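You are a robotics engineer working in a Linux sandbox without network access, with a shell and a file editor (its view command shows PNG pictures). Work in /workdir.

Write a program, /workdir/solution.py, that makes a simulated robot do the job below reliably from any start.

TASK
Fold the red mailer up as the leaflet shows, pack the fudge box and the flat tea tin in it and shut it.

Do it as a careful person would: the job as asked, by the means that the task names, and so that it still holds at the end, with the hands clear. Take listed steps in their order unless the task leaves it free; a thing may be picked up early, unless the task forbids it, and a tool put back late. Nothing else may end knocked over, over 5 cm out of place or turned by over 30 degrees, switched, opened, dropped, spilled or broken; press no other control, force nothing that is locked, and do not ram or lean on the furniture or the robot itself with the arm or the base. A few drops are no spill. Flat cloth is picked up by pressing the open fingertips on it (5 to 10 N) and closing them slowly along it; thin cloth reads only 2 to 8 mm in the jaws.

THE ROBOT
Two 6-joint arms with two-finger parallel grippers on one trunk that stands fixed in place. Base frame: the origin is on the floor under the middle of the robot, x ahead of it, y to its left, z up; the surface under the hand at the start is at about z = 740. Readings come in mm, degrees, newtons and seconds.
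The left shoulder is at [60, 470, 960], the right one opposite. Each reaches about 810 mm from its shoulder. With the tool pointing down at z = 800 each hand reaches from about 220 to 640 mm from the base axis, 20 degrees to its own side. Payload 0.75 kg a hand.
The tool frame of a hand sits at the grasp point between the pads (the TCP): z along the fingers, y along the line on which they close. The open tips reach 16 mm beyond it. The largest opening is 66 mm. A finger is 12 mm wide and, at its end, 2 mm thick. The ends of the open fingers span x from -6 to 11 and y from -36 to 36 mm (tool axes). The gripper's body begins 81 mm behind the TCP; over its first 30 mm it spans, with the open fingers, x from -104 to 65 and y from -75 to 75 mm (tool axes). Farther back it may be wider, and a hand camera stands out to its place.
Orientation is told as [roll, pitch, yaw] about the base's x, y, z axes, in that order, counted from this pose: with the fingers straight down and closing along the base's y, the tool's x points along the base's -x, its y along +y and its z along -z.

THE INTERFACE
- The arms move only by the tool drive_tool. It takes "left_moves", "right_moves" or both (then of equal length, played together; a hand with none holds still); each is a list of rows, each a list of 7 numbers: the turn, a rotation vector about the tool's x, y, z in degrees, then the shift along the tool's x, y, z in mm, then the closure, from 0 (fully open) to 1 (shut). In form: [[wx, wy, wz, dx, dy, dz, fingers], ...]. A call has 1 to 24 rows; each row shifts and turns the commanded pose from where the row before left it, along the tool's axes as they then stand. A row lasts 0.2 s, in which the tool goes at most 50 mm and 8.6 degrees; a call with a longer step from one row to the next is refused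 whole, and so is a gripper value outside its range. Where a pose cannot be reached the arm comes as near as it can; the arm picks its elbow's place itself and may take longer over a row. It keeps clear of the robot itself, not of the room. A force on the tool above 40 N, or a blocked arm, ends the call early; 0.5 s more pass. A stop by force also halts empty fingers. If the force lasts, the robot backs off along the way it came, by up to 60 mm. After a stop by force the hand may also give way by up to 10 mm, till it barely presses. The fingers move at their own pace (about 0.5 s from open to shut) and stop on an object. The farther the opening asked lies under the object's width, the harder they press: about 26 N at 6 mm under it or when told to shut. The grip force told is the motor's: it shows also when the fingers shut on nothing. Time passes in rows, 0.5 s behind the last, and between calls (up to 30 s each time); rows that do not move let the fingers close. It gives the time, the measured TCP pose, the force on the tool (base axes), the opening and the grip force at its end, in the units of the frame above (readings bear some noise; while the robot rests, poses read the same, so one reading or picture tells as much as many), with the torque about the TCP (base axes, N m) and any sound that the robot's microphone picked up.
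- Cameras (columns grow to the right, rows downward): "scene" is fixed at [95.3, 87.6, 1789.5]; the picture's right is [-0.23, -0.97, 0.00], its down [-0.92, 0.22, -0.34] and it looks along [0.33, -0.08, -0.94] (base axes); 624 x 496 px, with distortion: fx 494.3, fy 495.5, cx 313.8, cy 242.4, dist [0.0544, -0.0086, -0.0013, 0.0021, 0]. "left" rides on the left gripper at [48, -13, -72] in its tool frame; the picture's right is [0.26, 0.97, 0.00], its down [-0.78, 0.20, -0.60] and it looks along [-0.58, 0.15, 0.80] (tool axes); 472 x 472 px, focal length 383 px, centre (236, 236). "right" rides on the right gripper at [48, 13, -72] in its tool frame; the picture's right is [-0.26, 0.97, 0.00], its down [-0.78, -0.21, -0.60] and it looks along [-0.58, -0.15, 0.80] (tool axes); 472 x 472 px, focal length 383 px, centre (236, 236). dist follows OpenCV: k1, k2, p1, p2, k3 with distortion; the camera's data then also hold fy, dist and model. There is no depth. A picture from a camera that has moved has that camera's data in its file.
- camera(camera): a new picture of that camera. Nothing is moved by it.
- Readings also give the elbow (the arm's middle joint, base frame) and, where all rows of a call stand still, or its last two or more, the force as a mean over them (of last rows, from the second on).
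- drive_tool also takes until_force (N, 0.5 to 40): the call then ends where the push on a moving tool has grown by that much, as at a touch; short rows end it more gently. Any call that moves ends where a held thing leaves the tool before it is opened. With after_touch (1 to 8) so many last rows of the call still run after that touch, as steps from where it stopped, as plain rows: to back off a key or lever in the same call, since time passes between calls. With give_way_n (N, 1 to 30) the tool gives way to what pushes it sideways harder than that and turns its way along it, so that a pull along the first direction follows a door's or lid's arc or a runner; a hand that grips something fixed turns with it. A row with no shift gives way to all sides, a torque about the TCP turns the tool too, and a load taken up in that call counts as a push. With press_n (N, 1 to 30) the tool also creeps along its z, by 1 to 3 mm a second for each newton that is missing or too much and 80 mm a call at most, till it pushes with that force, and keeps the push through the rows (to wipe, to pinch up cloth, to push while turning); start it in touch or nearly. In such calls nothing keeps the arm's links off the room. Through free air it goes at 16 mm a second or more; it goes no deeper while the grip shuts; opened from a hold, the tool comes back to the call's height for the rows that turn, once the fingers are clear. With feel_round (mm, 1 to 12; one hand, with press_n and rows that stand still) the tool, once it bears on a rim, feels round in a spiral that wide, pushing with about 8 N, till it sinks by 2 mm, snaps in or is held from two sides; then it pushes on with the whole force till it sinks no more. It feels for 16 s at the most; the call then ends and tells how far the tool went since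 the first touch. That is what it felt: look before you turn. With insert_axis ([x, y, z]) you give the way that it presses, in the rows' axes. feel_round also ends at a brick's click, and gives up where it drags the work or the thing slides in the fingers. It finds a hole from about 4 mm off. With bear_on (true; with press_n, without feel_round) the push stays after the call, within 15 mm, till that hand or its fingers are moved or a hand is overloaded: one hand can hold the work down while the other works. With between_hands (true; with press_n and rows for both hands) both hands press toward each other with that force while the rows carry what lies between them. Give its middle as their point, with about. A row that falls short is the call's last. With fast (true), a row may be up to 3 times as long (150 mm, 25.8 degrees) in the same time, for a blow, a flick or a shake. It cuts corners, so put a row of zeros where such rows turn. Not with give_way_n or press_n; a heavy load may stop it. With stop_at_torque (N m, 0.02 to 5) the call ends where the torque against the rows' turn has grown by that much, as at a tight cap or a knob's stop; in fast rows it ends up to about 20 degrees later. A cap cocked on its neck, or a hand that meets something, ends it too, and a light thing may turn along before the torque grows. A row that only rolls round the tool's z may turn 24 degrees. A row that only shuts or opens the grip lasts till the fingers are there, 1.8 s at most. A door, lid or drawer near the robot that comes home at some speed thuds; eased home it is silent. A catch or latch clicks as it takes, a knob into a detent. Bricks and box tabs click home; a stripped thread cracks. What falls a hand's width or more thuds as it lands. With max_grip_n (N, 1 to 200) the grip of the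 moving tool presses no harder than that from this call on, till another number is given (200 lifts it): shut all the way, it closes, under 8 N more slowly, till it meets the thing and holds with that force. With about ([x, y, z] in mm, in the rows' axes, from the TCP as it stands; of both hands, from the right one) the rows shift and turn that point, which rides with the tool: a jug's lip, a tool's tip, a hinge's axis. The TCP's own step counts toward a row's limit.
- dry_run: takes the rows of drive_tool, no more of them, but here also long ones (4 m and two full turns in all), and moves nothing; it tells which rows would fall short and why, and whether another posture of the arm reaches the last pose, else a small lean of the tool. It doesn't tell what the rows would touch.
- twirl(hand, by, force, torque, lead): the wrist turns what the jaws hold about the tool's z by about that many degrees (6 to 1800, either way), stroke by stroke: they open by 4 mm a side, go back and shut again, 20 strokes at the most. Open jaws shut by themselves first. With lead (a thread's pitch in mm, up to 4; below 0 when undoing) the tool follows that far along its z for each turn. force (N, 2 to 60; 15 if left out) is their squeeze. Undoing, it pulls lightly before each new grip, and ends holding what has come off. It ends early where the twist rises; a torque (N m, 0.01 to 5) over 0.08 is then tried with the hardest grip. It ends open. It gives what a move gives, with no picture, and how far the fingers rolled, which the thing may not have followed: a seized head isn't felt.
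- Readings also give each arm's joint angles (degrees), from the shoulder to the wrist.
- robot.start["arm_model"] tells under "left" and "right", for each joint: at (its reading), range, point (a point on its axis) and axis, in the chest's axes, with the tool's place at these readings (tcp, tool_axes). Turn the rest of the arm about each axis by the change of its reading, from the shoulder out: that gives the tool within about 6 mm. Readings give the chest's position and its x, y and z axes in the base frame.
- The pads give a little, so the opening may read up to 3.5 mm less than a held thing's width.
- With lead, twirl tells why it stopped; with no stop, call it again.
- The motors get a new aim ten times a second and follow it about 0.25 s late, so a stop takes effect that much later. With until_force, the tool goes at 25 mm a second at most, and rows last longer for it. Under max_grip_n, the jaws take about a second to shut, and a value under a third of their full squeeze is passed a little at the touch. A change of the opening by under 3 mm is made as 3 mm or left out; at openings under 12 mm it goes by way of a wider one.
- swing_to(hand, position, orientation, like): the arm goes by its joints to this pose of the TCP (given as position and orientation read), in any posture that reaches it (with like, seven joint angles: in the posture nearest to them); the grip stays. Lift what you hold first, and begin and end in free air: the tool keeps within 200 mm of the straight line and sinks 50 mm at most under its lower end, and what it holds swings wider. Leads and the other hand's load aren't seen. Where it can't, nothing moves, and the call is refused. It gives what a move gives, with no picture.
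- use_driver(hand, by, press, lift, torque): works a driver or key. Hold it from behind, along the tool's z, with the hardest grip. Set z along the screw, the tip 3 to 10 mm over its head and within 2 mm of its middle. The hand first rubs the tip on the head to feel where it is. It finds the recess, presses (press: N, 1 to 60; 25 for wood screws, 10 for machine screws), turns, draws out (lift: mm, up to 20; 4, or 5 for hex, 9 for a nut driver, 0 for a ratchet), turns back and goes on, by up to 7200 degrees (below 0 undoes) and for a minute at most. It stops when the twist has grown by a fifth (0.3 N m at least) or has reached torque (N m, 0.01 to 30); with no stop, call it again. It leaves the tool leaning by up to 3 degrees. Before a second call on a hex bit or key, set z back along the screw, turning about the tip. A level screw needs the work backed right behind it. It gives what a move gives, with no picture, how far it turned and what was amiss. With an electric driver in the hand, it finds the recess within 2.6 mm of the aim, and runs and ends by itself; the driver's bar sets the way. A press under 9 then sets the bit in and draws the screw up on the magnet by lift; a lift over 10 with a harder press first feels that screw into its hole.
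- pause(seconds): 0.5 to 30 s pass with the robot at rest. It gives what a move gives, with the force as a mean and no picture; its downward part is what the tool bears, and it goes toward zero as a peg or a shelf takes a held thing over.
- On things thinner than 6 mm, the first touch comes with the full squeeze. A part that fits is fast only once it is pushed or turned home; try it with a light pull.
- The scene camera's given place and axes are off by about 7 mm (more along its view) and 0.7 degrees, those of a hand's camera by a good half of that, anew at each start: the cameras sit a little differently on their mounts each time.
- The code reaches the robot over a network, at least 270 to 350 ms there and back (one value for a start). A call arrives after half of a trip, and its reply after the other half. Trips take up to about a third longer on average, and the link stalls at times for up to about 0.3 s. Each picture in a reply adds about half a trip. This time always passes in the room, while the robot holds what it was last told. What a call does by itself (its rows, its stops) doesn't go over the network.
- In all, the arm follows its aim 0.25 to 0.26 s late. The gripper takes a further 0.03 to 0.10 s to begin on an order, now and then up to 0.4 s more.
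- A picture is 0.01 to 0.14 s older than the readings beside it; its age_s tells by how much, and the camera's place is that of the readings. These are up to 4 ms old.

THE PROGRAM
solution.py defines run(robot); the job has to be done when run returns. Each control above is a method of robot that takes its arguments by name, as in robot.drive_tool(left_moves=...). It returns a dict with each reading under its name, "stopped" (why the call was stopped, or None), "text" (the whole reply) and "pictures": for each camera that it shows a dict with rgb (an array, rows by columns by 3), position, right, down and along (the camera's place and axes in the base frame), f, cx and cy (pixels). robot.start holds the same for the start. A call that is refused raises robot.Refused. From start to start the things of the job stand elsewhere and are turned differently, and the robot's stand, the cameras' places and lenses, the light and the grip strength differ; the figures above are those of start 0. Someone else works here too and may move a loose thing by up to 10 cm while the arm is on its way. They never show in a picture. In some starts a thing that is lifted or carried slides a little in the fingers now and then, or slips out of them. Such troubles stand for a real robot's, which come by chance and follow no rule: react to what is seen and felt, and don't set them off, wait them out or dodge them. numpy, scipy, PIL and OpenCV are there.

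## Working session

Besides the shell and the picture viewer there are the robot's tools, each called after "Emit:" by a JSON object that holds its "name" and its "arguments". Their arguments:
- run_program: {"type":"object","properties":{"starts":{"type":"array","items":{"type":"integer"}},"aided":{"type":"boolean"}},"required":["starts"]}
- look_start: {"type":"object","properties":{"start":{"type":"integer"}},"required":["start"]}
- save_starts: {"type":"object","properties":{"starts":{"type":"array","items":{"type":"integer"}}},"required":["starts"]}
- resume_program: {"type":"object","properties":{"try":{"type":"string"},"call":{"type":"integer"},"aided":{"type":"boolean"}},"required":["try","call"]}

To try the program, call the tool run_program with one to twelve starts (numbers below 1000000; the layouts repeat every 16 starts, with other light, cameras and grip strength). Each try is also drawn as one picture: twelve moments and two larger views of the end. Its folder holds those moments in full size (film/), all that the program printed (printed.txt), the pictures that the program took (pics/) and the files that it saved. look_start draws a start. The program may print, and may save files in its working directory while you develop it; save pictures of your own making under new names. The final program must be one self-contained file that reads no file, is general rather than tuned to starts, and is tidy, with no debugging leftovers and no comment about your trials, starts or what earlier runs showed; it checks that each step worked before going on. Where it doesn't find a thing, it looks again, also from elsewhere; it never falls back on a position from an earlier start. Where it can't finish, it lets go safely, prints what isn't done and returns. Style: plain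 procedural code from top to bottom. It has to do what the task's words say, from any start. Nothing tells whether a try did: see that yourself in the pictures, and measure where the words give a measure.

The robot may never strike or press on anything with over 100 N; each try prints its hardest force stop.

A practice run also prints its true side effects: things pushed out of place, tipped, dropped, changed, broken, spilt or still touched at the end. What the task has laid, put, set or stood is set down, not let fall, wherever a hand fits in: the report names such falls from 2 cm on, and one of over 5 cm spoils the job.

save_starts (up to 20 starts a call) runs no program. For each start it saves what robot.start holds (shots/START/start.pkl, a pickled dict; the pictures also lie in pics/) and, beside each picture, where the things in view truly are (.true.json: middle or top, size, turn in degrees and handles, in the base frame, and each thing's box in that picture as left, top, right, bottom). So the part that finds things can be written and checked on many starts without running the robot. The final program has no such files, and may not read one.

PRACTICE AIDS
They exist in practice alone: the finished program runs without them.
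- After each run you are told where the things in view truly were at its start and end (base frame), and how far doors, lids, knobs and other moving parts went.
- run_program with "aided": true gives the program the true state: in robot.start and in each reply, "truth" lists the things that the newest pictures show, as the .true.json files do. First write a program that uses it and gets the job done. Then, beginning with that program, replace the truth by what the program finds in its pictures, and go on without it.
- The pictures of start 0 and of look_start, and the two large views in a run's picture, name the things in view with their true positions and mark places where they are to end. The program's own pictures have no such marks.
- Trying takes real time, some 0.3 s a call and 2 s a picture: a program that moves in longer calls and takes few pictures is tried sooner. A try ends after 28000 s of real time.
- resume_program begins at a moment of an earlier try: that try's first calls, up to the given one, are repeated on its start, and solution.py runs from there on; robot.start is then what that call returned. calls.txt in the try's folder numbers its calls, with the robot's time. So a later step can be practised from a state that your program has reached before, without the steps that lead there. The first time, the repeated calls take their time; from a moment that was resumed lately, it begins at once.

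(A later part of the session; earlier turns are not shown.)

Emit:
{"name": "run_program", "arguments": {"starts": [36,38,39,40,41,43,45,32,42,47], "aided": true}}

```text
start 36: the program ran to its end; ended at 1692 s after 583 calls; force stops 0; side effects: none; picture: runs/063_start36/film.png
truly, at the start (base frame, mm): red mailer middle [342.0, 28.0, 741.0], turned -88.0 degrees; fudge box middle [316.0, 317.0, 748.0], turned 43.0 degrees; red mailer inside top [346.0, 28.0, 743.0], turned -88.0 degrees; flat tea tin middle [387.0, -285.0, 748.0], turned -154.0 degrees; red mailer right wall top middle [347.0, -122.0, 741.0], turned to -0.0 degrees (shut 90.0, open 0.0); red mailer right outer wall middle [346.0, -90.0, 741.0], turned to -0.0 degrees (shut 90.0, open 0.0); red mailer right inner wall middle [349.0, -154.0, 741.0], turned to -0.0 degrees (shut 90.0, open 0.0); red mailer right front ear middle [267.0, -83.0, 741.0], turned to -0.0 degrees (shut 90.0, open 0.0); red mailer right back ear middle [425.0, -77.0, 741.0], turned to 0.0 degrees (shut 90.0, open 0.0); red mailer front wall middle [262.0, 25.0, 741.0], turned to 0.0 degrees (shut 90.0, open 0.0); red mailer back wall middle [423.0, 30.0, 741.0], turned to -0.0 degrees (shut 90.0, open 0.0); red mailer right lid wing middle [505.0, -65.0, 741.0], turned to 0.0 degrees (shut 90.0, open 0.0); red mailer lid middle [502.0, 33.0, 741.0], turned to -0.0 degrees (shut 90.0, open 0.0); red mailer left wall top middle [337.0, 177.0, 741.0], turned to -0.0 degrees (shut 90.0, open 0.0); red mailer left outer wall middle [338.0, 145.0, 741.0], turned to -0.0 degrees (shut 90.0, open 0.0); red mailer left inner wall middle [336.0, 209.0, 741.0], turned to -0.0 degrees (shut 90.0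, open 0.0)
truly, at the end (base frame, mm): red mailer left wall top middle [374.0, 89.0, 799.0], turned to 92.4 degrees (shut 90.0, open 0.0); red mailer right wall top middle [380.0, -82.0, 799.0], turned to 92.6 degrees (shut 90.0, open 0.0); red mailer left outer wall middle [374.0, 92.0, 771.0], turned to 89.5 degrees (shut 90.0, open 0.0); red mailer left lid wing middle [376.0, 81.0, 776.0], turned to 88.9 degrees (shut 90.0, open 0.0); red mailer right outer wall middle [380.0, -85.0, 771.0], turned to 89.5 degrees (shut 90.0, open 0.0); red mailer left inner wall middle [374.0, 85.0, 771.0], turned to 86.9 degrees (shut 90.0, open 0.0); red mailer right lid wing middle [381.0, -74.0, 776.0], turned to 88.9 degrees (shut 90.0, open 0.0); red mailer right inner wall middle [380.0, -78.0, 771.0], turned to 86.7 degrees (shut 90.0, open 0.0); red mailer lid middle [378.0, 4.0, 797.0], turned to 91.5 degrees (shut 90.0, open 0.0); red mailer back wall middle [428.0, 5.0, 771.0], turned to 91.1 degrees (shut 90.0, open 0.0); red mailer front wall middle [325.0, 2.0, 770.0], turned to 89.3 degrees (shut 90.0, open 0.0); red mailer tuck flap middle [328.0, 2.0, 769.0], turned to 88.1 degrees (shut 90.0, open 0.0); mailer leaflet middle [720.0, -60.0, 873.0], turned -87.0 degrees
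truly, parts that move: red mailer right wall top turns from 90 (shut) to 0 (open) degrees: -0 at the start, -0.3 to 95.3 on the way, 92.6 at the end; red mailer right outer wall turns from 90 (shut) to 0 (open) degrees: -0 at the start, -0 to 90.8 on the way, 89.5 at the end; red mailer right inner wall turns from 90 (shut) to 0 (open) degrees: -0 at the start, -0.1 to 111.1 on the way, 86.7 at the end; red mailer right front ear turns from 90 (shut) to 0 (open) degrees: -0 at the start, -26.1 to 166.1 on the way, 89.4 at the end; red mailer right back ear turns from 90 (shut) to 0 (open) degrees: 0 at the start, -31.7 to 161.1 on the way, 89.4 at the end; red mailer front wall turns from 90 (shut) to 0 (open) degrees: 0 at the start, 0 to 146.2 on the way, 89.3 at the end; red mailer back wall turns from 90 (shut) to 0 (open) degrees: -0 at the start, -0 to 145.4 on the way, 91.1 at the end; red mailer right lid wing turns from 90 (shut) to 0 (open) degrees: 0 at the start, 0 to 162.1 on the way, 88.9 at the end
The mailer is folded, packed and shut.

start 38: the program ran to its end; ended at 1668 s after 588 calls; force stops 0; side effects: none; picture: runs/063_start38/film.png
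truly, at the start (base frame, mm): red mailer middle [243.0, 26.0, 741.0], turned -56.0 degrees; fudge box middle [300.0, 352.0, 748.0], turned -93.0 degrees; red mailer inside top [247.0, 28.0, 743.0], turned -56.0 degrees; flat tea tin middle [224.0, -394.0, 748.0], turned 105.0 degrees; red mailer lid middle [376.0, 114.0, 741.0], turned to -0.0 degrees (shut 90.0, open 0.0); red mailer left lid wing middle [322.0, 196.0, 741.0], turned to 0.0 degrees (shut 90.0, open 0.0); red mailer back wall middle [310.0, 70.0, 741.0], turned to -0.0 degrees (shut 90.0, open 0.0); red mailer right wall top middle [326.0, -99.0, 741.0], turned to -0.0 degrees (shut 90.0, open 0.0); red mailer right inner wall middle [343.0, -125.0, 741.0], turned to -0.0 degrees (shut 90.0, open 0.0); red mailer right outer wall middle [308.0, -72.0, 741.0], turned to -0.0 degrees (shut 90.0, open 0.0); red mailer left back ear middle [250.0, 159.0, 741.0], turned to 0.0 degrees (shut 90.0, open 0.0); red mailer right back ear middle [368.0, -20.0, 741.0], turned to 0.0 degrees (shut 90.0, open 0.0); red mailer tuck flap middle [439.0, 155.0, 741.0], turned to -0.0 degrees (shut 90.0, open 0.0); red mailer right front ear middle [237.0, -107.0, 741.0], turned to -0.0 degrees (shut 90.0, open 0.0); red mailer right lid wing middle [431.0, 32.0, 741.0], turned to 0.0 degrees (shut 90.0, open 0.0); red mailer left outer wall middle [178.0, 124.0, 741.0], turned to -0.0 degrees (shut 90.0, open 0.0)
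truly, at the end (base frame, mm): red mailer left wall top middle [390.0, 86.0, 799.0], turned to 92.3 degrees (shut 90.0, open 0.0); red mailer right wall top middle [384.0, -85.0, 799.0], turned to 92.2 degrees (shut 90.0, open 0.0); red mailer left outer wall middle [390.0, 89.0, 771.0], turned to 89.5 degrees (shut 90.0, open 0.0); red mailer left lid wing middle [391.0, 78.0, 776.0], turned to 88.9 degrees (shut 90.0, open 0.0); red mailer left inner wall middle [390.0, 82.0, 771.0], turned to 87.0 degrees (shut 90.0, open 0.0); red mailer right outer wall middle [384.0, -88.0, 771.0], turned to 89.5 degrees (shut 90.0, open 0.0); red mailer right lid wing middle [386.0, -77.0, 776.0], turned to 88.9 degrees (shut 90.0, open 0.0); red mailer right inner wall middle [384.0, -81.0, 771.0], turned to 87.1 degrees (shut 90.0, open 0.0); red mailer lid middle [388.0, 1.0, 797.0], turned to 91.3 degrees (shut 90.0, open 0.0); red mailer front wall middle [335.0, 2.0, 770.0], turned to 89.2 degrees (shut 90.0, open 0.0); red mailer back wall middle [438.0, -1.0, 771.0], turned to 91.2 degrees (shut 90.0, open 0.0); mailer leaflet middle [712.0, 103.0, 873.0], turned -87.0 degrees
truly, parts that move: red mailer lid turns from 90 (shut) to 0 (open) degrees: -0 at the start, -25.6 to 91.4 on the way, 91.3 at the end; red mailer left lid wing turns from 90 (shut) to 0 (open) degrees: 0 at the start, -0.8 to 160.5 on the way, 88.9 at the end; red mailer back wall turns from 90 (shut) to 0 (open) degrees: -0 at the start, -0 to 145.1 on the way, 91.2 at the end; red mailer right wall top turns from 90 (shut) to 0 (open) degrees: -0 at the start, -0 to 94.9 on the way, 92.2 at the end; red mailer right inner wall turns from 90 (shut) to 0 (open) degrees: -0 at the start, -0.1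 to 110.6 on the way, 87.1 at the end; red mailer right outer wall turns from 90 (shut) to 0 (open) degrees: -0 at the start, -0 to 90.5 on the way, 89.5 at the end; red mailer left back ear turns from 90 (shut) to 0 (open) degrees: 0 at the start, -23.7 to 161.6 on the way, 89.4 at the end; red mailer right back ear turns from 90 (shut) to 0 (open) degrees: 0 at the start, -32.3 to 162.3 on the way, 89.4 at the end
Not yet done: packing the flat tea tin, since the flat tea tin does not go down into the mailer.
The mailer is folded, packed and shut.

start 39: the program ran to its end; ended at 1664 s after 604 calls; force stops 0; side effects: none; picture: runs/063_start39/film.png
truly, at the start (base frame, mm): red mailer middle [391.0, 13.0, 741.0], turned 27.0 degrees; fudge box middle [254.0, 391.0, 748.0], turned -82.0 degrees; red mailer inside top [389.0, 17.0, 743.0], turned 27.0 degrees; flat tea tin middle [283.0, -297.0, 748.0], turned 84.0 degrees; red mailer lid middle [320.0, 156.0, 741.0], turned to -0.0 degrees (shut 90.0, open 0.0); red mailer left front ear middle [330.0, -106.0, 741.0], turned to -0.0 degrees (shut 90.0, open 0.0); red mailer back wall middle [355.0, 85.0, 741.0], turned to -0.0 degrees (shut 90.0, open 0.0); red mailer tuck flap middle [286.0, 223.0, 741.0], turned to -0.0 degrees (shut 90.0, open 0.0); red mailer left lid wing middle [232.0, 112.0, 741.0], turned to 0.0 degrees (shut 90.0, open 0.0); red mailer right lid wing middle [407.0, 200.0, 741.0], turned to 0.0 degrees (shut 90.0, open 0.0); red mailer left outer wall middle [286.0, -39.0, 741.0], turned to -0.0 degrees (shut 90.0, open 0.0); red mailer left wall top middle [257.0, -54.0, 741.0], turned to -0.0 degrees (shut 90.0, open 0.0); red mailer left inner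 wall middle [229.0, -68.0, 741.0], turned to -0.0 degrees (shut 90.0, open 0.0); red mailer left back ear middle [260.0, 36.0, 741.0], turned to 0.0 degrees (shut 90.0, open 0.0); red mailer front wall middle [427.0, -59.0, 741.0], turned to 0.0 degrees (shut 90.0, open 0.0); red mailer right back ear middle [452.0, 132.0, 741.0], turned to 0.0 degrees (shut 90.0, open 0.0)
truly, at the end (base frame, mm): red mailer right wall top middle [381.0, -88.0, 799.0], turned to 93.0 degrees (shut 90.0, open 0.0); red mailer left wall top middle [368.0, 81.0, 799.0], turned to 93.4 degrees (shut 90.0, open 0.0); red mailer right outer wall middle [381.0, -92.0, 771.0], turned to 89.5 degrees (shut 90.0, open 0.0); red mailer left outer wall middle [368.0, 85.0, 771.0], turned to 89.5 degrees (shut 90.0, open 0.0); red mailer right lid wing middle [381.0, -81.0, 776.0], turned to 88.9 degrees (shut 90.0, open 0.0); red mailer right inner wall middle [380.0, -85.0, 771.0], turned to 86.3 degrees (shut 90.0, open 0.0); red mailer left lid wing middle [370.0, 74.0, 776.0], turned to 88.9 degrees (shut 90.0, open 0.0); red mailer left inner wall middle [368.0, 78.0, 771.0], turned to 85.9 degrees (shut 90.0, open 0.0); red mailer lid middle [375.0, -3.0, 797.0], turned to 91.4 degrees (shut 90.0, open 0.0); red mailer front wall middle [323.0, -7.0, 770.0], turned to 89.3 degrees (shut 90.0, open 0.0); red mailer tuck flap middle [326.0, -7.0, 769.0], turned to 88.1 degrees (shut 90.0, open 0.0); red mailer back wall middle [425.0, 0.0, 771.0], turned to 91.2 degrees (shut 90.0, open 0.0)
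truly, parts that move: red mailer lid turns from 90 (shut) to 0 (open) degrees: -0 at the start, -27.2 to 91.5 on the way, 91.4 at the end; red mailer left front ear turns from 90 (shut) to 0 (open) degrees: -0 at the start, -27 to 167.7 on the way, 89.4 at the end; red mailer back wall turns from 90 (shut) to 0 (open) degrees: -0 at the start, -0.1 to 145.2 on the way, 91.2 at the end; red mailer tuck flap turns from 90 (shut) to 0 (open) degrees: -0 at the start, -0 to 130.9 on the way, 88.1 at the end; red mailer left lid wing turns from 90 (shut) to 0 (open) degrees: 0 at the start, -1.1 to 161.9 on the way, 88.9 at the end; red mailer right lid wing turns from 90 (shut) to 0 (open) degrees: 0 at the start, 0 to 160.9 on the way, 88.9 at the end; red mailer left outer wall turns from 90 (shut) to 0 (open) degrees: -0 at the start, -3.6 to 90.5 on the way, 89.5 at the end; red mailer left wall top turns from 90 (shut) to 0 (open) degrees: -0 at the start, -0.3 to 98.3 on the way, 93.4 at the end
The mailer is folded, packed and shut.

start 40: the program ran to its end; ended at 1510 s after 546 calls; force stops 0; side effects: none; picture: runs/063_start40/film.png
truly, at the start (base frame, mm): red mailer middle [331.0, 123.0, 741.0], turned -105.0 degrees; fudge box middle [254.0, 383.0, 748.0], turned 62.0 degrees; red mailer inside top [335.0, 122.0, 743.0], turned -105.0 degrees; flat tea tin middle [335.0, -294.0, 748.0], turned 162.0 degrees; red mailer left inner wall middle [377.0, 298.0, 741.0], turned to -0.0 degrees (shut 90.0, open 0.0); red mailer right wall top middle [293.0, -22.0, 741.0], turned to -0.0 degrees (shut 90.0, open 0.0); red mailer right inner wall middle [285.0, -53.0, 741.0], turned to -0.0 degrees (shut 90.0, open 0.0);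 red mailer right outer wall middle [301.0, 9.0, 741.0], turned to -0.0 degrees (shut 90.0, open 0.0); red mailer left wall top middle [369.0, 268.0, 741.0], turned to -0.0 degrees (shut 90.0, open 0.0); red mailer right back ear middle [380.0, -1.0, 741.0], turned to 0.0 degrees (shut 90.0, open 0.0); red mailer right front ear middle [227.0, 39.0, 741.0], turned to -0.0 degrees (shut 90.0, open 0.0); red mailer left outer wall middle [361.0, 236.0, 741.0], turned to -0.0 degrees (shut 90.0, open 0.0); red mailer left back ear middle [435.0, 206.0, 741.0], turned to 0.0 degrees (shut 90.0, open 0.0); red mailer right lid wing middle [461.0, -13.0, 741.0], turned to 0.0 degrees (shut 90.0, open 0.0); red mailer back wall middle [409.0, 102.0, 741.0], turned to -0.0 degrees (shut 90.0, open 0.0); red mailer front wall middle [253.0, 143.0, 741.0], turned to 0.0 degrees (shut 90.0, open 0.0)
truly, at the end (base frame, mm): red mailer left wall top middle [386.0, 92.0, 799.0], turned to 93.2 degrees (shut 90.0, open 0.0); red mailer right wall top middle [388.0, -78.0, 799.0], turned to 93.3 degrees (shut 90.0, open 0.0); red mailer left outer wall middle [386.0, 95.0, 771.0], turned to 89.5 degrees (shut 90.0, open 0.0); red mailer left lid wing middle [387.0, 84.0, 776.0], turned to 88.9 degrees (shut 90.0, open 0.0); red mailer left inner wall middle [386.0, 88.0, 771.0], turned to 86.1 degrees (shut 90.0, open 0.0); red mailer right outer wall middle [388.0, -82.0, 771.0], turned to 89.5 degrees (shut 90.0, open 0.0); red mailer right lid wing middle [389.0, -71.0, 776.0], turned to 88.9 degrees (shut 90.0, open 0.0); red mailer right inner wall middle [388.0, -75.0, 771.0], turned to 86.0 degrees (shut 90.0, open 0.0); red mailer lid middle [387.0, 7.0, 797.0], turned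 to 91.3 degrees (shut 90.0, open 0.0); red mailer front wall middle [335.0, 6.0, 770.0], turned to 89.2 degrees (shut 90.0, open 0.0); red mailer tuck flap middle [338.0, 6.0, 770.0], turned to 88.2 degrees (shut 90.0, open 0.0); red mailer back wall middle [438.0, 7.0, 771.0], turned to 91.2 degrees (shut 90.0, open 0.0); mailer leaflet middle [748.0, 128.0, 873.0], turned -87.0 degrees
truly, parts that move: red mailer left inner wall turns from 90 (shut) to 0 (open) degrees: -0 at the start, -0 to 109.5 on the way, 86.1 at the end; red mailer right wall top turns from 90 (shut) to 0 (open) degrees: -0 at the start, -0 to 95.2 on the way, 93.3 at the end; red mailer right inner wall turns from 90 (shut) to 0 (open) degrees: -0 at the start, -0 to 109.5 on the way, 86 at the end; red mailer right outer wall turns from 90 (shut) to 0 (open) degrees: -0 at the start, -0.1 to 90.5 on the way, 89.5 at the end; red mailer left wall top turns from 90 (shut) to 0 (open) degrees: -0 at the start, -0.4 to 98.1 on the way, 93.2 at the end; red mailer right back ear turns from 90 (shut) to 0 (open) degrees: 0 at the start, -30.4 to 163.5 on the way, 89.4 at the end; red mailer right front ear turns from 90 (shut) to 0 (open) degrees: -0 at the start, -26 to 166.4 on the way, 89.4 at the end; red mailer left outer wall turns from 90 (shut) to 0 (open) degrees: -0 at the start, -2.6 to 90.5 on the way, 89.5 at the end
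The mailer is folded, packed and shut.

start 41: the program ran to its end; ended at 1565 s after 554 calls; force stops 0; side effects: none; picture: runs/063_start41/film.png
truly, at the start (base frame, mm): red mailer middle [385.0, -30.0, 741.0], turned -52.0 degrees; fudge box middle [361.0, 351.0, 748.0], turned 135.0 degrees; red mailer inside top [388.0, -28.0, 743.0], turned -52.0 degrees; flat tea tin middle [344.0, -423.0, 748.0], turned -158.0 degrees; red mailer right front ear middle [388.0, -164.0, 741.0], turned to -0.0 degrees (shut 90.0, open 0.0); red mailer left outer wall middle [314.0, 63.0, 741.0], turned to -0.0 degrees (shut 90.0, open 0.0); red mailer left back ear middle [382.0, 103.0, 741.0], turned to 0.0 degrees (shut 90.0, open 0.0); red mailer right outer wall middle [457.0, -124.0, 741.0], turned to -0.0 degrees (shut 90.0, open 0.0); red mailer right wall top middle [477.0, -149.0, 741.0], turned to -0.0 degrees (shut 90.0, open 0.0); red mailer left wall top middle [294.0, 88.0, 741.0], turned to -0.0 degrees (shut 90.0, open 0.0); red mailer front wall middle [322.0, -79.0, 741.0], turned to 0.0 degrees (shut 90.0, open 0.0); red mailer right inner wall middle [496.0, -174.0, 741.0], turned to -0.0 degrees (shut 90.0, open 0.0); red mailer left inner wall middle [275.0, 113.0, 741.0], turned to -0.0 degrees (shut 90.0, open 0.0); red mailer left front ear middle [257.0, 7.0, 741.0], turned to -0.0 degrees (shut 90.0, open 0.0); red mailer back wall middle [449.0, 19.0, 741.0], turned to -0.0 degrees (shut 90.0, open 0.0); red mailer left lid wing middle [452.0, 145.0, 741.0], turned to 0.0 degrees (shut 90.0, open 0.0)
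truly, at the end (base frame, mm): red mailer right wall top middle [398.0, -87.0, 799.0], turned to 94.1 degrees (shut 90.0, open 0.0); red mailer left wall top middle [387.0, 83.0, 799.0], turned to 92.8 degrees (shut 90.0, open 0.0); red mailer right outer wall middle [398.0, -90.0, 771.0], turned to 89.5 degrees (shut 90.0, open 0.0); red mailer left outer wall middle [387.0, 87.0, 771.0], turned to 89.5 degrees (shut 90.0, open 0.0); red mailer right lid wing middle [398.0, -79.0, 776.0], turned to 88.9 degrees (shut 90.0, open 0.0); red mailer right inner wall middle [398.0, -83.0, 771.0], turned to 85.1 degrees (shut 90.0, open 0.0); red mailer left lid wing middle [389.0, 75.0, 776.0], turned to 88.9 degrees (shut 90.0, open 0.0); red mailer left inner wall middle [387.0, 79.0, 771.0], turned to 86.5 degrees (shut 90.0, open 0.0); red mailer lid middle [393.0, -2.0, 797.0], turned to 91.3 degrees (shut 90.0, open 0.0); red mailer front wall middle [341.0, -5.0, 770.0], turned to 89.2 degrees (shut 90.0, open 0.0); red mailer tuck flap middle [344.0, -5.0, 770.0], turned to 88.2 degrees (shut 90.0, open 0.0); red mailer back wall middle [443.0, 1.0, 771.0], turned to 91.2 degrees (shut 90.0, open 0.0)
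truly, parts that move: red mailer right front ear turns from 90 (shut) to 0 (open) degrees: -0 at the start, -25.8 to 166 on the way, 89.4 at the end; red mailer left outer wall turns from 90 (shut) to 0 (open) degrees: -0 at the start, -3 to 90.5 on the way, 89.5 at the end; red mailer left back ear turns from 90 (shut) to 0 (open) degrees: 0 at the start, -23.3 to 160.5 on the way, 89.4 at the end; red mailer right outer wall turns from 90 (shut) to 0 (open) degrees: -0 at the start, -0 to 90.7 on the way, 89.5 at the end; red mailer right wall top turns from 90 (shut) to 0 (open) degrees: -0 at the start, -0 to 95.1 on the way, 94.1 at the end; red mailer left wall top turns from 90 (shut) to 0 (open) degrees: -0 at the start, -0.4 to 98.3 on the way, 92.8 at the end; red mailer front wall turns from 90 (shut) to 0 (open) degrees: 0 at the start, 0 to 146.1 on the way, 89.2 at the end; red mailer right inner wall turns from 90 (shut) to 0 (open) degrees: -0 at the start, -0.1 to 109.6 on the way, 85.1 at the end
The mailer is folded, packed and shut.

start 43: the program ran to its end; ended at 1640 s after 581 calls; force stops 0; side effects: none; picture: runs/063_start43/film.png
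truly, at the start (base frame, mm): red mailer middle [398.0, 80.0, 741.0], turned -146.0 degrees; fudge box middle [460.0, 338.0, 748.0], turned 59.0 degrees; red mailer inside top [400.0, 76.0, 743.0], turned -146.0 degrees; flat tea tin middle [528.0, -288.0, 748.0], turned -57.0 degrees; red mailer left front ear middle [443.0, 205.0, 741.0], turned to -0.0 degrees (shut 90.0, open 0.0); red mailer left inner wall middle [548.0, 181.0, 741.0], turned to -0.0 degrees (shut 90.0, open 0.0); red mailer left wall top middle [522.0, 164.0, 741.0], turned to -0.0 degrees (shut 90.0, open 0.0); red mailer left outer wall middle [495.0, 145.0, 741.0], turned to -0.0 degrees (shut 90.0, open 0.0); red mailer front wall middle [353.0, 146.0, 741.0], turned to 0.0 degrees (shut 90.0, open 0.0); red mailer right inner wall middle [248.0, -22.0, 741.0], turned to 0.0 degrees (shut 90.0, open 0.0); red mailer right wall top middle [274.0, -5.0, 741.0], turned to -0.0 degrees (shut 90.0, open 0.0); red mailer right back ear middle [354.0, -46.0, 741.0], turned to 0.0 degrees (shut 90.0, open 0.0); red mailer right outer wall middle [301.0, 14.0, 741.0], turned to -0.0 degrees (shut 90.0, open 0.0); red mailer left back ear middle [531.0, 74.0, 741.0], turned to 0.0 degrees (shut 90.0, open 0.0); red mailer right lid wing middle [406.0, -108.0, 741.0], turned to 0.0 degrees (shut 90.0, open 0.0); red mailer right front ear middle [265.0, 85.0, 741.0], turned to -0.0 degrees (shut 90.0, open 0.0)
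truly, at the end (base frame, mm): red mailer left wall top middle [395.0, 82.0, 799.0], turned to 91.7 degrees (shut 90.0, open 0.0); red mailer right wall top middle [393.0, -89.0, 799.0], turned to 93.2 degrees (shut 90.0, open 0.0); red mailer left outer wall middle [395.0, 85.0, 771.0], turned to 89.5 degrees (shut 90.0, open 0.0); red mailer right outer wall middle [393.0, -92.0, 771.0], turned to 89.5 degrees (shut 90.0, open 0.0); red mailer left lid wing middle [396.0, 73.0, 776.0], turned to 90.6 degrees (shut 90.0, open 0.0); red mailer left inner wall middle [395.0, 78.0, 771.0], turned to 87.6 degrees (shut 90.0, open 0.0); red mailer right lid wing middle [394.0, -81.0, 776.0], turned to 89.2 degrees (shut 90.0, open 0.0); red mailer right inner wall middle [393.0, -85.0, 771.0], turned to 86.1 degrees (shut 90.0, open 0.0); red mailer lid middle [394.0, -4.0, 797.0], turned to 91.4 degrees (shut 90.0, open 0.0); red mailer front wall middle [342.0, -3.0, 770.0], turned to 89.3 degrees (shut 90.0, open 0.0); red mailer tuck flap middle [345.0, -3.0, 769.0], turned to 88.1 degrees (shut 90.0, open 0.0); red mailer back wall middle [445.0, -4.0, 771.0], turned to 91.1 degrees (shut 90.0, open 0.0)
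truly, parts that move: red mailer left front ear turns from 90 (shut) to 0 (open) degrees: -0 at the start, -25.9 to 167 on the way, 89.4 at the end; red mailer left inner wall turns from 90 (shut) to 0 (open) degrees: -0 at the start, -0 to 110.5 on the way, 87.6 at the end; red mailer left wall top turns from 90 (shut) to 0 (open) degrees: -0 at the start, -0.4 to 95.3 on the way, 91.7 at the end; red mailer left outer wall turns from 90 (shut) to 0 (open) degrees: -0 at the start, -2.2 to 90.5 on the way, 89.5 at the end; red mailer front wall turns from 90 (shut) to 0 (open) degrees: 0 at the start, 0 to 146 on the way, 89.3 at the end; red mailer right inner wall turns from 90 (shut) to 0 (open) degrees: 0 at the start, 0 to 110.3 on the way, 86.1 at the end; red mailer right wall top turns from 90 (shut) to 0 (open) degrees: -0 at the start, -0 to 95.2 on the way, 93.2 at the end; red mailer right back ear turns from 90 (shut) to 0 (open) degrees: 0 at the start, -30.9 to 158.7 on the way, 89.4 at the end
The mailer is folded, packed and shut.

start 45: the program ran to its end; ended at 1530 s after 542 calls; force stops 1, the hardest at 40 N; side effects: none; picture: runs/063_start45/film.png
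truly, at the start (base frame, mm): red mailer middle [330.0, -1.0, 741.0], turned -79.0 degrees; fudge box middle [269.0, 352.0, 748.0], turned 148.0 degrees; red mailer inside top [334.0, 0.0, 743.0], turned -79.0 degrees; flat tea tin middle [351.0, -321.0, 748.0], turned 112.0 degrees; red mailer right outer wall middle [353.0, -116.0, 741.0], turned to -0.0 degrees (shut 90.0, open 0.0); red mailer right wall top middle [360.0, -148.0, 741.0], turned to -0.0 degrees (shut 90.0, open 0.0); red mailer right front ear middle [274.0, -122.0, 741.0], turned to -0.0 degrees (shut 90.0, open 0.0); red mailer right inner wall middle [366.0, -179.0, 741.0], turned to -0.0 degrees (shut 90.0, open 0.0); red mailer left outer wall middle [307.0, 114.0, 741.0], turned to -0.0 degrees (shut 90.0, open 0.0); red mailer left wall top middle [301.0, 146.0, 741.0], turned to -0.0 degrees (shut 90.0, open 0.0); red mailer left back ear middle [387.0, 120.0, 741.0], turned to 0.0 degrees (shut 90.0, open 0.0); red mailer right back ear middle [429.0, -91.0, 741.0], turned to 0.0 degrees (shut 90.0, open 0.0); red mailer left inner wall middle [295.0, 177.0, 741.0], turned to -0.0 degrees (shut 90.0, open 0.0); red mailer front wall middle [252.0, -16.0, 741.0], turned to 0.0 degrees (shut 90.0, open 0.0); red mailer left front ear middle [232.0, 89.0, 741.0], turned to -0.0 degrees (shut 90.0, open 0.0); red mailer back wall middle [410.0, 15.0, 741.0], turned to -0.0 degrees (shut 90.0, open 0.0)
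truly, at the end (base frame, mm): red mailer right wall top middle [394.0, -90.0, 799.0], turned to 93.3 degrees (shut 90.0, open 0.0); red mailer left wall top middle [391.0, 80.0, 800.0], turned to 90.2 degrees (shut 90.0, open 0.0); red mailer right outer wall middle [394.0, -93.0, 771.0], turned to 89.5 degrees (shut 90.0, open 0.0); red mailer left outer wall middle [391.0, 84.0, 771.0], turned to 89.5 degrees (shut 90.0, open 0.0); red mailer right lid wing middle [395.0, -82.0, 776.0], turned to 88.9 degrees (shut 90.0, open 0.0); red mailer right inner wall middle [394.0, -86.0, 771.0], turned to 85.9 degrees (shut 90.0, open 0.0); red mailer left lid wing middle [392.0, 73.0, 776.0], turned to 88.9 degrees (shut 90.0, open 0.0); red mailer left inner wall middle [391.0, 77.0, 771.0], turned to 89.1 degrees (shut 90.0, open 0.0); red mailer lid middle [393.0, -5.0, 797.0], turned to 91.3 degrees (shut 90.0, open 0.0); red mailer front wall middle [340.0, -6.0, 770.0], turned to 89.2 degrees (shut 90.0, open 0.0); red mailer back wall middle [443.0, -4.0, 771.0], turned to 91.2 degrees (shut 90.0, open 0.0)
truly, parts that move: red mailer right outer wall turns from 90 (shut) to 0 (open) degrees: -0 at the start, -0 to 90.9 on the way, 89.5 at the end; red mailer right wall top turns from 90 (shut) to 0 (open) degrees: -0 at the start, -0.6 to 95.1 on the way, 93.3 at the end; red mailer right front ear turns from 90 (shut) to 0 (open) degrees: -0 at the start, -26.2 to 167.4 on the way, 89.4 at the end; red mailer right inner wall turns from 90 (shut) to 0 (open) degrees: -0 at the start, -0 to 109.5 on the way, 85.9 at the end; red mailer left outer wall turns from 90 (shut) to 0 (open) degrees: -0 at the start, -4.1 to 90.5 on the way, 89.5 at the end; red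 mailer left wall top turns from 90 (shut) to 0 (open) degrees: -0 at the start, -0.5 to 93.4 on the way, 90.2 at the end; red mailer left back ear turns from 90 (shut) to 0 (open) degrees: 0 at the start, -23.9 to 161.5 on the way, 89.4 at the end; red mailer right back ear turns from 90 (shut) to 0 (open) degrees: 0 at the start, -32.2 to 160.8 on the way, 89.4 at the end
Not yet done: clearing room round the mailer, since a move was stopped (stopped in row 1 (right hand): the force on the tool passed its limit at 40 N (the readings are from after the stop); the commanded pose is now the measured one).
The mailer is folded, packed and shut.

start 32: the program ran to its end; ended at 1485 s after 526 calls; force stops 0; side effects: none; picture: runs/063_start32/film.png
truly, at the start (base frame, mm): red mailer middle [405.0, -6.0, 741.0], turned 131.0 degrees; fudge box middle [398.0, 407.0, 748.0], turned -116.0 degrees; red mailer inside top [402.0, -9.0, 743.0], turned 131.0 degrees; flat tea tin middle [391.0, -290.0, 748.0], turned 57.0 degrees; red mailer lid middle [285.0, -110.0, 741.0], turned to -0.0 degrees (shut 90.0, open 0.0); red mailer left lid wing middle [348.0, -185.0, 741.0], turned to 0.0 degrees (shut 90.0, open 0.0); red mailer back wall middle [344.0, -59.0, 741.0], turned to -0.0 degrees (shut 90.0, open 0.0); red mailer tuck flap middle [228.0, -159.0, 741.0], turned to -0.0 degrees (shut 90.0, open 0.0); red mailer left back ear middle [416.0, -139.0, 741.0], turned to 0.0 degrees (shut 90.0, open 0.0); red mailer right inner wall middle [287.0, 131.0, 741.0], turned to -0.0 degrees (shut 90.0, open 0.0); red mailer right wall top middle [307.0, 107.0, 741.0], turned to -0.0 degrees (shut 90.0, open 0.0); red mailer right outer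 wall middle [328.0, 83.0, 741.0], turned to -0.0 degrees (shut 90.0, open 0.0); red mailer right front ear middle [395.0, 127.0, 741.0], turned to -0.0 degrees (shut 90.0, open 0.0); red mailer right lid wing middle [220.0, -36.0, 741.0], turned to 0.0 degrees (shut 90.0, open 0.0); red mailer left outer wall middle [482.0, -95.0, 741.0], turned to -0.0 degrees (shut 90.0, open 0.0); red mailer right back ear middle [275.0, 24.0, 741.0], turned to 0.0 degrees (shut 90.0, open 0.0)
truly, at the end (base frame, mm): red mailer middle [365.0, -28.0, 742.0], turned -91.0 degrees; fudge box middle [398.0, 407.0, 748.0], turned -116.0 degrees; red mailer inside top [369.0, -28.0, 743.0], turned -91.0 degrees; flat tea tin middle [384.0, -392.0, 748.0], turned 42.0 degrees; red mailer right lid wing middle [417.0, -127.0, 850.0], turned to 0.4 degrees (shut 90.0, open 0.0); red mailer tuck flap middle [420.0, -29.0, 925.0], turned to 0.2 degrees (shut 90.0, open 0.0); red mailer left lid wing middle [419.0, 69.0, 850.0], turned to 0.2 degrees (shut 90.0, open 0.0); red mailer left inner wall middle [367.0, 141.0, 765.0], turned to 55.3 degrees (shut 90.0, open 0.0); red mailer right wall top middle [364.0, -114.0, 799.0], turned to 95.0 degrees (shut 90.0, open 0.0); red mailer lid middle [418.0, -29.0, 849.0], turned to -0.3 degrees (shut 90.0, open 0.0); red mailer left wall top middle [366.0, 121.0, 742.0], turned to -0.1 degrees (shut 90.0, open 0.0); red mailer right back ear middle [394.0, -114.0, 769.0], turned to 89.4 degrees (shut 90.0, open 0.0); red mailer right outer wall middle [364.0, -117.0, 771.0], turned to 89.5 degrees (shut 90.0, open 0.0); red mailer right inner wall middle [364.0, -110.0, 771.0], turned to 84.7 degrees (shut 90.0, open 0.0); red mailer left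 back ear middle [395.0, 58.0, 769.0], turned to 85.0 degrees (shut 90.0, open 0.0); red mailer left outer wall middle [366.0, 89.0, 742.0], turned to -0.0 degrees (shut 90.0, open 0.0)
truly, parts that move: red mailer lid turns from 90 (shut) to 0 (open) degrees: -0 at the start, -0.3 to 0.3 on the way, -0.3 at the end; red mailer left lid wing turns from 90 (shut) to 0 (open) degrees: 0 at the start, 0 to 0.4 on the way, 0.2 at the end; red mailer back wall turns from 90 (shut) to 0 (open) degrees: -0 at the start, -0.1 to 144.6 on the way, 89.2 at the end; red mailer tuck flap turns from 90 (shut) to 0 (open) degrees: -0 at the start, -0 to 0.5 on the way, 0.2 at the end; red mailer left back ear turns from 90 (shut) to 0 (open) degrees: 0 at the start, -22.4 to 161.6 on the way, 85 at the end; red mailer right inner wall turns from 90 (shut) to 0 (open) degrees: -0 at the start, -0.1 to 109.1 on the way, 84.7 at the end; red mailer right wall top turns from 90 (shut) to 0 (open) degrees: -0 at the start, -0 to 95.2 on the way, 95 at the end; red mailer right outer wall turns from 90 (shut) to 0 (open) degrees: -0 at the start, -0 to 91 on the way, 89.5 at the end
Not yet done: rolling the left side wall in, since the left side wall has not come up.
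Not yet done: rolling the left side wall in, since the left side wall has not come up.
Not yet done: rolling the left side wall in, since the left side wall has not come up.
Not yet done: rolling the left side wall in, since the left side wall has not come up.
Not yet done: rolling the left side wall in, since the left side wall has not come up.
Giving up: rolling the left side wall in has not worked. Not done: rolling the left side wall in; packing the fudge box; packing the flat tea tin; folding the lid's right flaps; folding the lid's left flaps; shutting the lid.

start 42: the program ran to its end; ended at 1843 s after 638 calls; force stops 1, the hardest at 40 N; side effects: none; picture: runs/063_start42/film.png
truly, at the start (base frame, mm): red mailer middle [366.0, -89.0, 741.0], turned -137.0 degrees; fudge box middle [296.0, 330.0, 748.0], turned -81.0 degrees; red mailer inside top [369.0, -92.0, 743.0], turned -137.0 degrees; flat tea tin middle [267.0, -403.0, 748.0], turned 108.0 degrees; red mailer right lid wing middle [403.0, -273.0, 741.0], turned to 0.0 degrees (shut 90.0, open 0.0); red mailer right back ear middle [341.0, -220.0, 741.0], turned to 0.0 degrees (shut 90.0, open 0.0); red mailer lid middle [475.0, -205.0, 741.0], turned to -0.0 degrees (shut 90.0, open 0.0); red mailer back wall middle [421.0, -148.0, 741.0], turned to -0.0 degrees (shut 90.0, open 0.0); red mailer right outer wall middle [280.0, -169.0, 741.0], turned to -0.0 degrees (shut 90.0, open 0.0); red mailer tuck flap middle [526.0, -260.0, 741.0], turned to -0.0 degrees (shut 90.0, open 0.0); red mailer right wall top middle [256.0, -191.0, 741.0], turned to -0.0 degrees (shut 90.0, open 0.0); red mailer right inner wall middle [233.0, -212.0, 741.0], turned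 to -0.0 degrees (shut 90.0, open 0.0); red mailer left lid wing middle [547.0, -139.0, 741.0], turned to 0.0 degrees (shut 90.0, open 0.0); red mailer front wall middle [311.0, -30.0, 741.0], turned to 0.0 degrees (shut 90.0, open 0.0); red mailer left back ear middle [498.0, -73.0, 741.0], turned to 0.0 degrees (shut 90.0, open 0.0); red mailer right front ear middle [233.0, -104.0, 741.0], turned to -0.0 degrees (shut 90.0, open 0.0)
truly, at the end (base frame, mm): red mailer left wall top middle [379.0, 93.0, 799.0], turned to 92.9 degrees (shut 90.0, open 0.0); red mailer right wall top middle [385.0, -77.0, 799.0], turned to 91.9 degrees (shut 90.0, open 0.0); red mailer left outer wall middle [379.0, 97.0, 771.0], turned to 89.5 degrees (shut 90.0, open 0.0); red mailer left lid wing middle [381.0, 86.0, 776.0], turned to 88.9 degrees (shut 90.0, open 0.0); red mailer left inner wall middle [380.0, 90.0, 771.0], turned to 86.4 degrees (shut 90.0, open 0.0); red mailer right outer wall middle [385.0, -80.0, 771.0], turned to 89.5 degrees (shut 90.0, open 0.0); red mailer right lid wing middle [385.0, -69.0, 776.0], turned to 88.9 degrees (shut 90.0, open 0.0); red mailer right inner wall middle [385.0, -73.0, 771.0], turned to 87.4 degrees (shut 90.0, open 0.0); red mailer lid middle [382.0, 8.0, 797.0], turned to 91.3 degrees (shut 90.0, open 0.0); red mailer front wall middle [330.0, 7.0, 770.0], turned to 89.2 degrees (shut 90.0, open 0.0); red mailer back wall middle [433.0, 10.0, 771.0], turned to 91.2 degrees (shut 90.0, open 0.0)
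truly, parts that move: red mailer right lid wing turns from 90 (shut) to 0 (open) degrees: 0 at the start, 0 to 160.7 on the way, 88.9 at the end; red mailer right back ear turns from 90 (shut) to 0 (open) degrees: 0 at the start, -33.1 to 159.7 on the way, 89.4 at the end; red mailer lid turns from 90 (shut) to 0 (open) degrees: -0 at the start, -23.6 to 91.4 on the way, 91.3 at the end; red mailer back wall turns from 90 (shut) to 0 (open) degrees: -0 at the start, -0.1 to 145.3 on the way, 91.2 at the end; red mailer right outer wall turns from 90 (shut) to 0 (open) degrees: -0 at the start, -0.3 to 91 on the way, 89.5 at the end; red mailer tuck flap turns from 90 (shut) to 0 (open) degrees: -0 at the start, -0 to 127.6 on the way, 88.2 at the end; red mailer right wall top turns from 90 (shut) to 0 (open) degrees: -0 at the start, -0 to 95.4 on the way, 91.9 at the end; red mailer right inner wall turns from 90 (shut) to 0 (open) degrees: -0 at the start, -0 to 109.5 on the way, 87.4 at the end
The flat mailer has stuck on its way.
The mailer is folded, packed and shut.

start 47: the program ran to its end; ended at 1621 s after 594 calls; force stops 0; side effects: none; picture: runs/063_start47/film.png
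truly, at the start (base frame, mm): red mailer middle [369.0, -40.0, 741.0], turned -163.0 degrees; fudge box middle [386.0, 332.0, 748.0], turned -158.0 degrees; red mailer inside top [370.0, -44.0, 743.0], turned -163.0 degrees; flat tea tin middle [349.0, -436.0, 748.0], turned -16.0 degrees; red mailer right lid wing middle [322.0, -221.0, 741.0], turned to 0.0 degrees (shut 90.0, open 0.0); red mailer lid middle [416.0, -192.0, 741.0], turned to -0.0 degrees (shut 90.0, open 0.0); red mailer back wall middle [392.0, -117.0, 741.0], turned to -0.0 degrees (shut 90.0, open 0.0); red mailer tuck flap middle [438.0, -264.0, 741.0], turned to -0.0 degrees (shut 90.0, open 0.0); red mailer right back ear middle [289.0, -147.0, 741.0], turned to 0.0 degrees (shut 90.0, open 0.0); red mailer left lid wing middle [509.0, -164.0, 741.0], turned to 0.0 degrees (shut 90.0, open 0.0); red mailer right outer wall middle [256.0, -74.0, 741.0], turned to -0.0 degrees (shut 90.0, open 0.0); red mailer left back ear middle [495.0, -84.0, 741.0], turned to 0.0 degrees (shut 90.0, open 0.0); red mailer front wall middle [345.0, 37.0, 741.0], turned to 0.0 degrees (shut 90.0, open 0.0); red mailer right wall top middle [225.0, -84.0, 741.0], turned to -0.0 degrees (shut 90.0, open 0.0); red mailer left front ear middle [448.0, 67.0, 741.0], turned to -0.0 degrees (shut 90.0, open 0.0); red mailer right inner wall middle [195.0, -93.0, 741.0], turned to 0.0 degrees (shut 90.0, open 0.0)
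truly, at the end (base frame, mm): red mailer right wall top middle [387.0, -88.0, 799.0], turned to 94.2 degrees (shut 90.0, open 0.0); red mailer left wall top middle [386.0, 82.0, 799.0], turned to 92.3 degrees (shut 90.0, open 0.0); red mailer right outer wall middle [387.0, -92.0, 771.0], turned to 89.5 degrees (shut 90.0, open 0.0); red mailer right lid wing middle [388.0, -81.0, 776.0], turned to 88.9 degrees (shut 90.0, open 0.0); red mailer left outer wall middle [386.0, 85.0, 771.0], turned to 89.5 degrees (shut 90.0, open 0.0); red mailer right inner wall middle [386.0, -85.0, 771.0], turned to 85.1 degrees (shut 90.0, open 0.0); red mailer left lid wing middle [387.0, 74.0, 776.0], turned to 88.9 degrees (shut 90.0, open 0.0); red mailer left inner wall middle [386.0, 78.0, 771.0], turned to 87.0 degrees (shut 90.0, open 0.0); red mailer lid middle [387.0, -3.0, 797.0], turned to 91.4 degrees (shut 90.0, open 0.0); red mailer front wall middle [334.0, -3.0, 770.0], turned to 89.3 degrees (shut 90.0, open 0.0); red mailer tuck flap middle [337.0, -3.0, 769.0], turned to 88.1 degrees (shut 90.0, open 0.0); red mailer back wall middle [437.0, -3.0, 771.0], turned to 91.1 degrees (shut 90.0, open 0.0)
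truly, parts that move: red mailer right lid wing turns from 90 (shut) to 0 (open) degrees: 0 at the start, 0 to 162.8 on the way, 88.9 at the end; red mailer lid turns from 90 (shut) to 0 (open) degrees: -0 at the start, -23 to 91.4 on the way, 91.4 at the end; red mailer back wall turns from 90 (shut) to 0 (open) degrees: -0 at the start, -0.1 to 145.2 on the way, 91.1 at the end; red mailer tuck flap turns from 90 (shut) to 0 (open) degrees: -0 at the start, -0 to 117.2 on the way, 88.1 at the end; red mailer right back ear turns from 90 (shut) to 0 (open) degrees: 0 at the start, -31.8 to 162 on the way, 89.4 at the end; red mailer left lid wing turns from 90 (shut) to 0 (open) degrees: 0 at the start, -0.3 to 161.2 on the way, 88.9 at the end; red mailer right outer wall turns from 90 (shut) to 0 (open) degrees: -0 at the start, -0.1 to 90.7 on the way, 89.5 at the end; red mailer left back ear turns from 90 (shut) to 0 (open) degrees: 0 at the start, -24 to 160.4 on the way, 89.4 at the end
The mailer is folded, packed and shut.
```

```bash
cd /workdir; awk '/DONE rolling the right/,0' runs/063_start32/log.txt | sed -E 's/ R[a-z]+=-?[0-9]+//g; s/ L(be|fe)=[0-9]+//g' | cut -c1-180 | head -40
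```

```text
[375 1027s] DONE rolling the right side wall in | box 392 -6 742 yaw -88 tilt 0
[378 1046s] grip r:[ 33.9 -54.3  40.1] e[ 1.9 -2.8 -2.4] F[-0.  0.  4.] | B=88 F=89 box 395 -7 746 yaw -88 tilt 5
[380 1051s] carried r:[ 33.  -52.9 112.7] e[ 1.  -1.4  0.2] F[ 0.  1. -2.] | B=89 F=89 box 382 -8 742 yaw -92 tilt 0
   ~~ 385 agree 0.92 box [382.7  -1.5 -90.4] err [0.9 0.2 0.8] 
[389 1082s] hold r:[ 43.5 -55.1  36.4] e[ 1.5 -3.6 -5.1] F[-0. -2. 16.] | B=89 F=90 box 380 -6 742 yaw -91 tilt 0
   ~~ 391 agree 0.92 box [380.6  -0.2 -90.3] err [ 1.  -0.3  0.1] 
[394 1093s] table l:[-214.8  -30.4    0.5] e[-1.1 -0.4  0.6] F[-8. -8. 23.] | B=89 F=90 box 380 -6 742 yaw -91 tilt 0
[395 1095s] edge l:[-206.8  -29.2    0.9] e[1.9 0.8 0.9] F[-13.  -7.  13.] | B=89 F=90 box 380 -6 742 yaw -91 tilt 0
[396 1101s] top l:[-145.8  -28.6   57.2] e[-3.   1.4 -5.4] F[-2. -2.  7.] | B=89 F=90 Lin=94 Ltop=4 box 380 -7 742 yaw -92 tilt 0
[397 1103s] prised l:[-117.5  -28.4   78.5] e[ 1.4  1.6 -3. ] F[-0.  1. -2.] | B=89 F=90 Lin=48 box 380 -7 742 yaw -92 tilt 0
   ~~ 402 agree 0.87 box [380.8  -1.1 -90.5] err [ 0.7 -0.5  0.7] Lout=5(0) Ltop=19 Lin=20
[402 1111s] seen | B=89 F=90 box 380 -7 742 yaw -92 tilt 0
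[407 1133s] lifted l:[-83.7 -14.5  69.8] e[-0.5 -4.9 -5. ] F[-3. -2.  1.] | B=89 F=90 Lin=52 box 380 -7 742 yaw -92 tilt 0
   ~~ 413 agree 0.90 box [381.   -0.9 -90.4] err [ 0.9 -0.7  0.7] Lout=-0(0) Ltop=24 Lin=26
[413 1149s] AGAIN rolling the left side wall in the left side wall has not come up | B=89 F=90 box 380 -7 742 yaw -92 tilt 0
   ~~ 423 agree 0.92 box [380.8   0.  -90.7] err [0.8 0.6 0.5] Ltop=24(-0) Lin=27(52)
[427 1192s] hold r:[ 42.1 -54.   36.7] e[ 0.1 -2.5 -4.8] F[-4.  2. 12.] | B=89 F=90 box 379 -7 742 yaw -92 tilt 0
   ~~ 429 agree 0.91 box [379.6  -0.7 -90.6] err [ 0.6 -0.1  0.6] 
[434 1214s] lifted l:[-83.4 -13.3  70. ] e[-0.1 -3.6 -4.8] F[-2. -2.  2.] | B=89 F=90 Lin=53 box 379 -8 742 yaw -92 tilt 0
   ~~ 440 agree 0.88 box [378.7  -2.1 -90.8] err [ 0.8 -0.5  0.5] Lout=-0(0) Ltop=24 Lin=27
[440 1229s] AGAIN rolling the left side wall in the left side wall has not come up | B=89 F=90 box 378 -8 742 yaw -92 tilt 0
   ~~ 450 agree 0.91 box [376.6  -2.8 -90.4] err [ 0.8  0.6 -0.1] Ltop=24(-0) Lin=28(53)
[454 1272s] hold r:[ 40.9 -53.2  35.4] e[-1.1 -1.7 -6.1] F[-5.  3. 15.] | B=89 F=90 box 375 -10 742 yaw -92 tilt 0
   ~~ 456 agree 0.89 box [375.9  -3.6 -90.5] err [ 0.7 -0.2  0.7] 
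[461 1295s] lifted l:[-83.1 -15.2  70.2] e[ 0.1 -5.6 -4.6] F[-2. -2.  1.] | B=89 F=90 Lin=54 box 375 -11 742 yaw -92 tilt 0
   ~~ 467 agree 0.86 box [374.7  -5.7 -90.6] err [ 0.8 -0.8  0.6] Lout=5(0) Ltop=22 Lin=22
[467 1310s] AGAIN rolling the left side wall in the left side wall has not come up | B=89 F=90 box 374 -11 742 yaw -92 tilt 0
   ~~ 477 agree 0.85 box [371.2 -12.2 -90.1] err [0.6 0.4 0.1] Ltop=22(-0) Lin=24(54)
[481 1354s] hold r:[ 40.2 -52.5  33.7] e[-1.8 -1.  -7.8] F[-4.  2. 16.] | B=89 F=90 box 370 -19 742 yaw -91 tilt 0
   ~~ 483 agree 0.86 box [370.9 -12.6 -89.9] err [ 0.7 -0.3  0.4] 
[488 1376s] lifted l:[-83.9 -12.3  69.9] e[-0.6 -2.7 -4.9] F[-1. -2.  1.] | B=89 F=90 Lin=55 box 370 -19 742 yaw -91 tilt 0
   ~~ 494 agree 0.87 box [369.9 -14.3 -90.1] err [ 0.8 -0.7  0.2] Lout=6(0) Ltop=22 Lin=21
[494 1391s] AGAIN rolling the left side wall in the left side wall has not come up | B=89 F=90 box 369 -20 742 yaw -91 tilt 0
   ~~ 504 agree 0.90 box [369.4 -15.1 -89.5] err [0.6 0.3 0.6] Ltop=27(-0) Lin=27(55)
[508 1435s] hold r:[ 38.9 -52.2  32.2] e[-3.1 -0.7 -9.3] F[-1.  2. 18.] | B=89 F=90 box 369 -20 742 yaw -90 tilt 0
   ~~ 510 agree 0.92 box [369.2 -14.  -88.6] err [ 0.8 -0.4  0.6] 
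[515 1456s] lifted l:[-84.2 -12.7  69.7] e[-0.9 -3.1 -5.2] F[-2. -2.  1.] | B=89 F=90 Lin=56 box 368 -21 742 yaw -90 tilt 0
   ~~ 521 agree 0.86 box [368.4 -15.3 -88.9] err [ 1.  -0.8  0.4] Lout=7(0) Ltop=21 Lin=21
[521 1472s] AGAIN rolling the left side wall in the left side wall has not come up | B=89 F=90 box 368 -21 742 yaw -90 tilt 0
```

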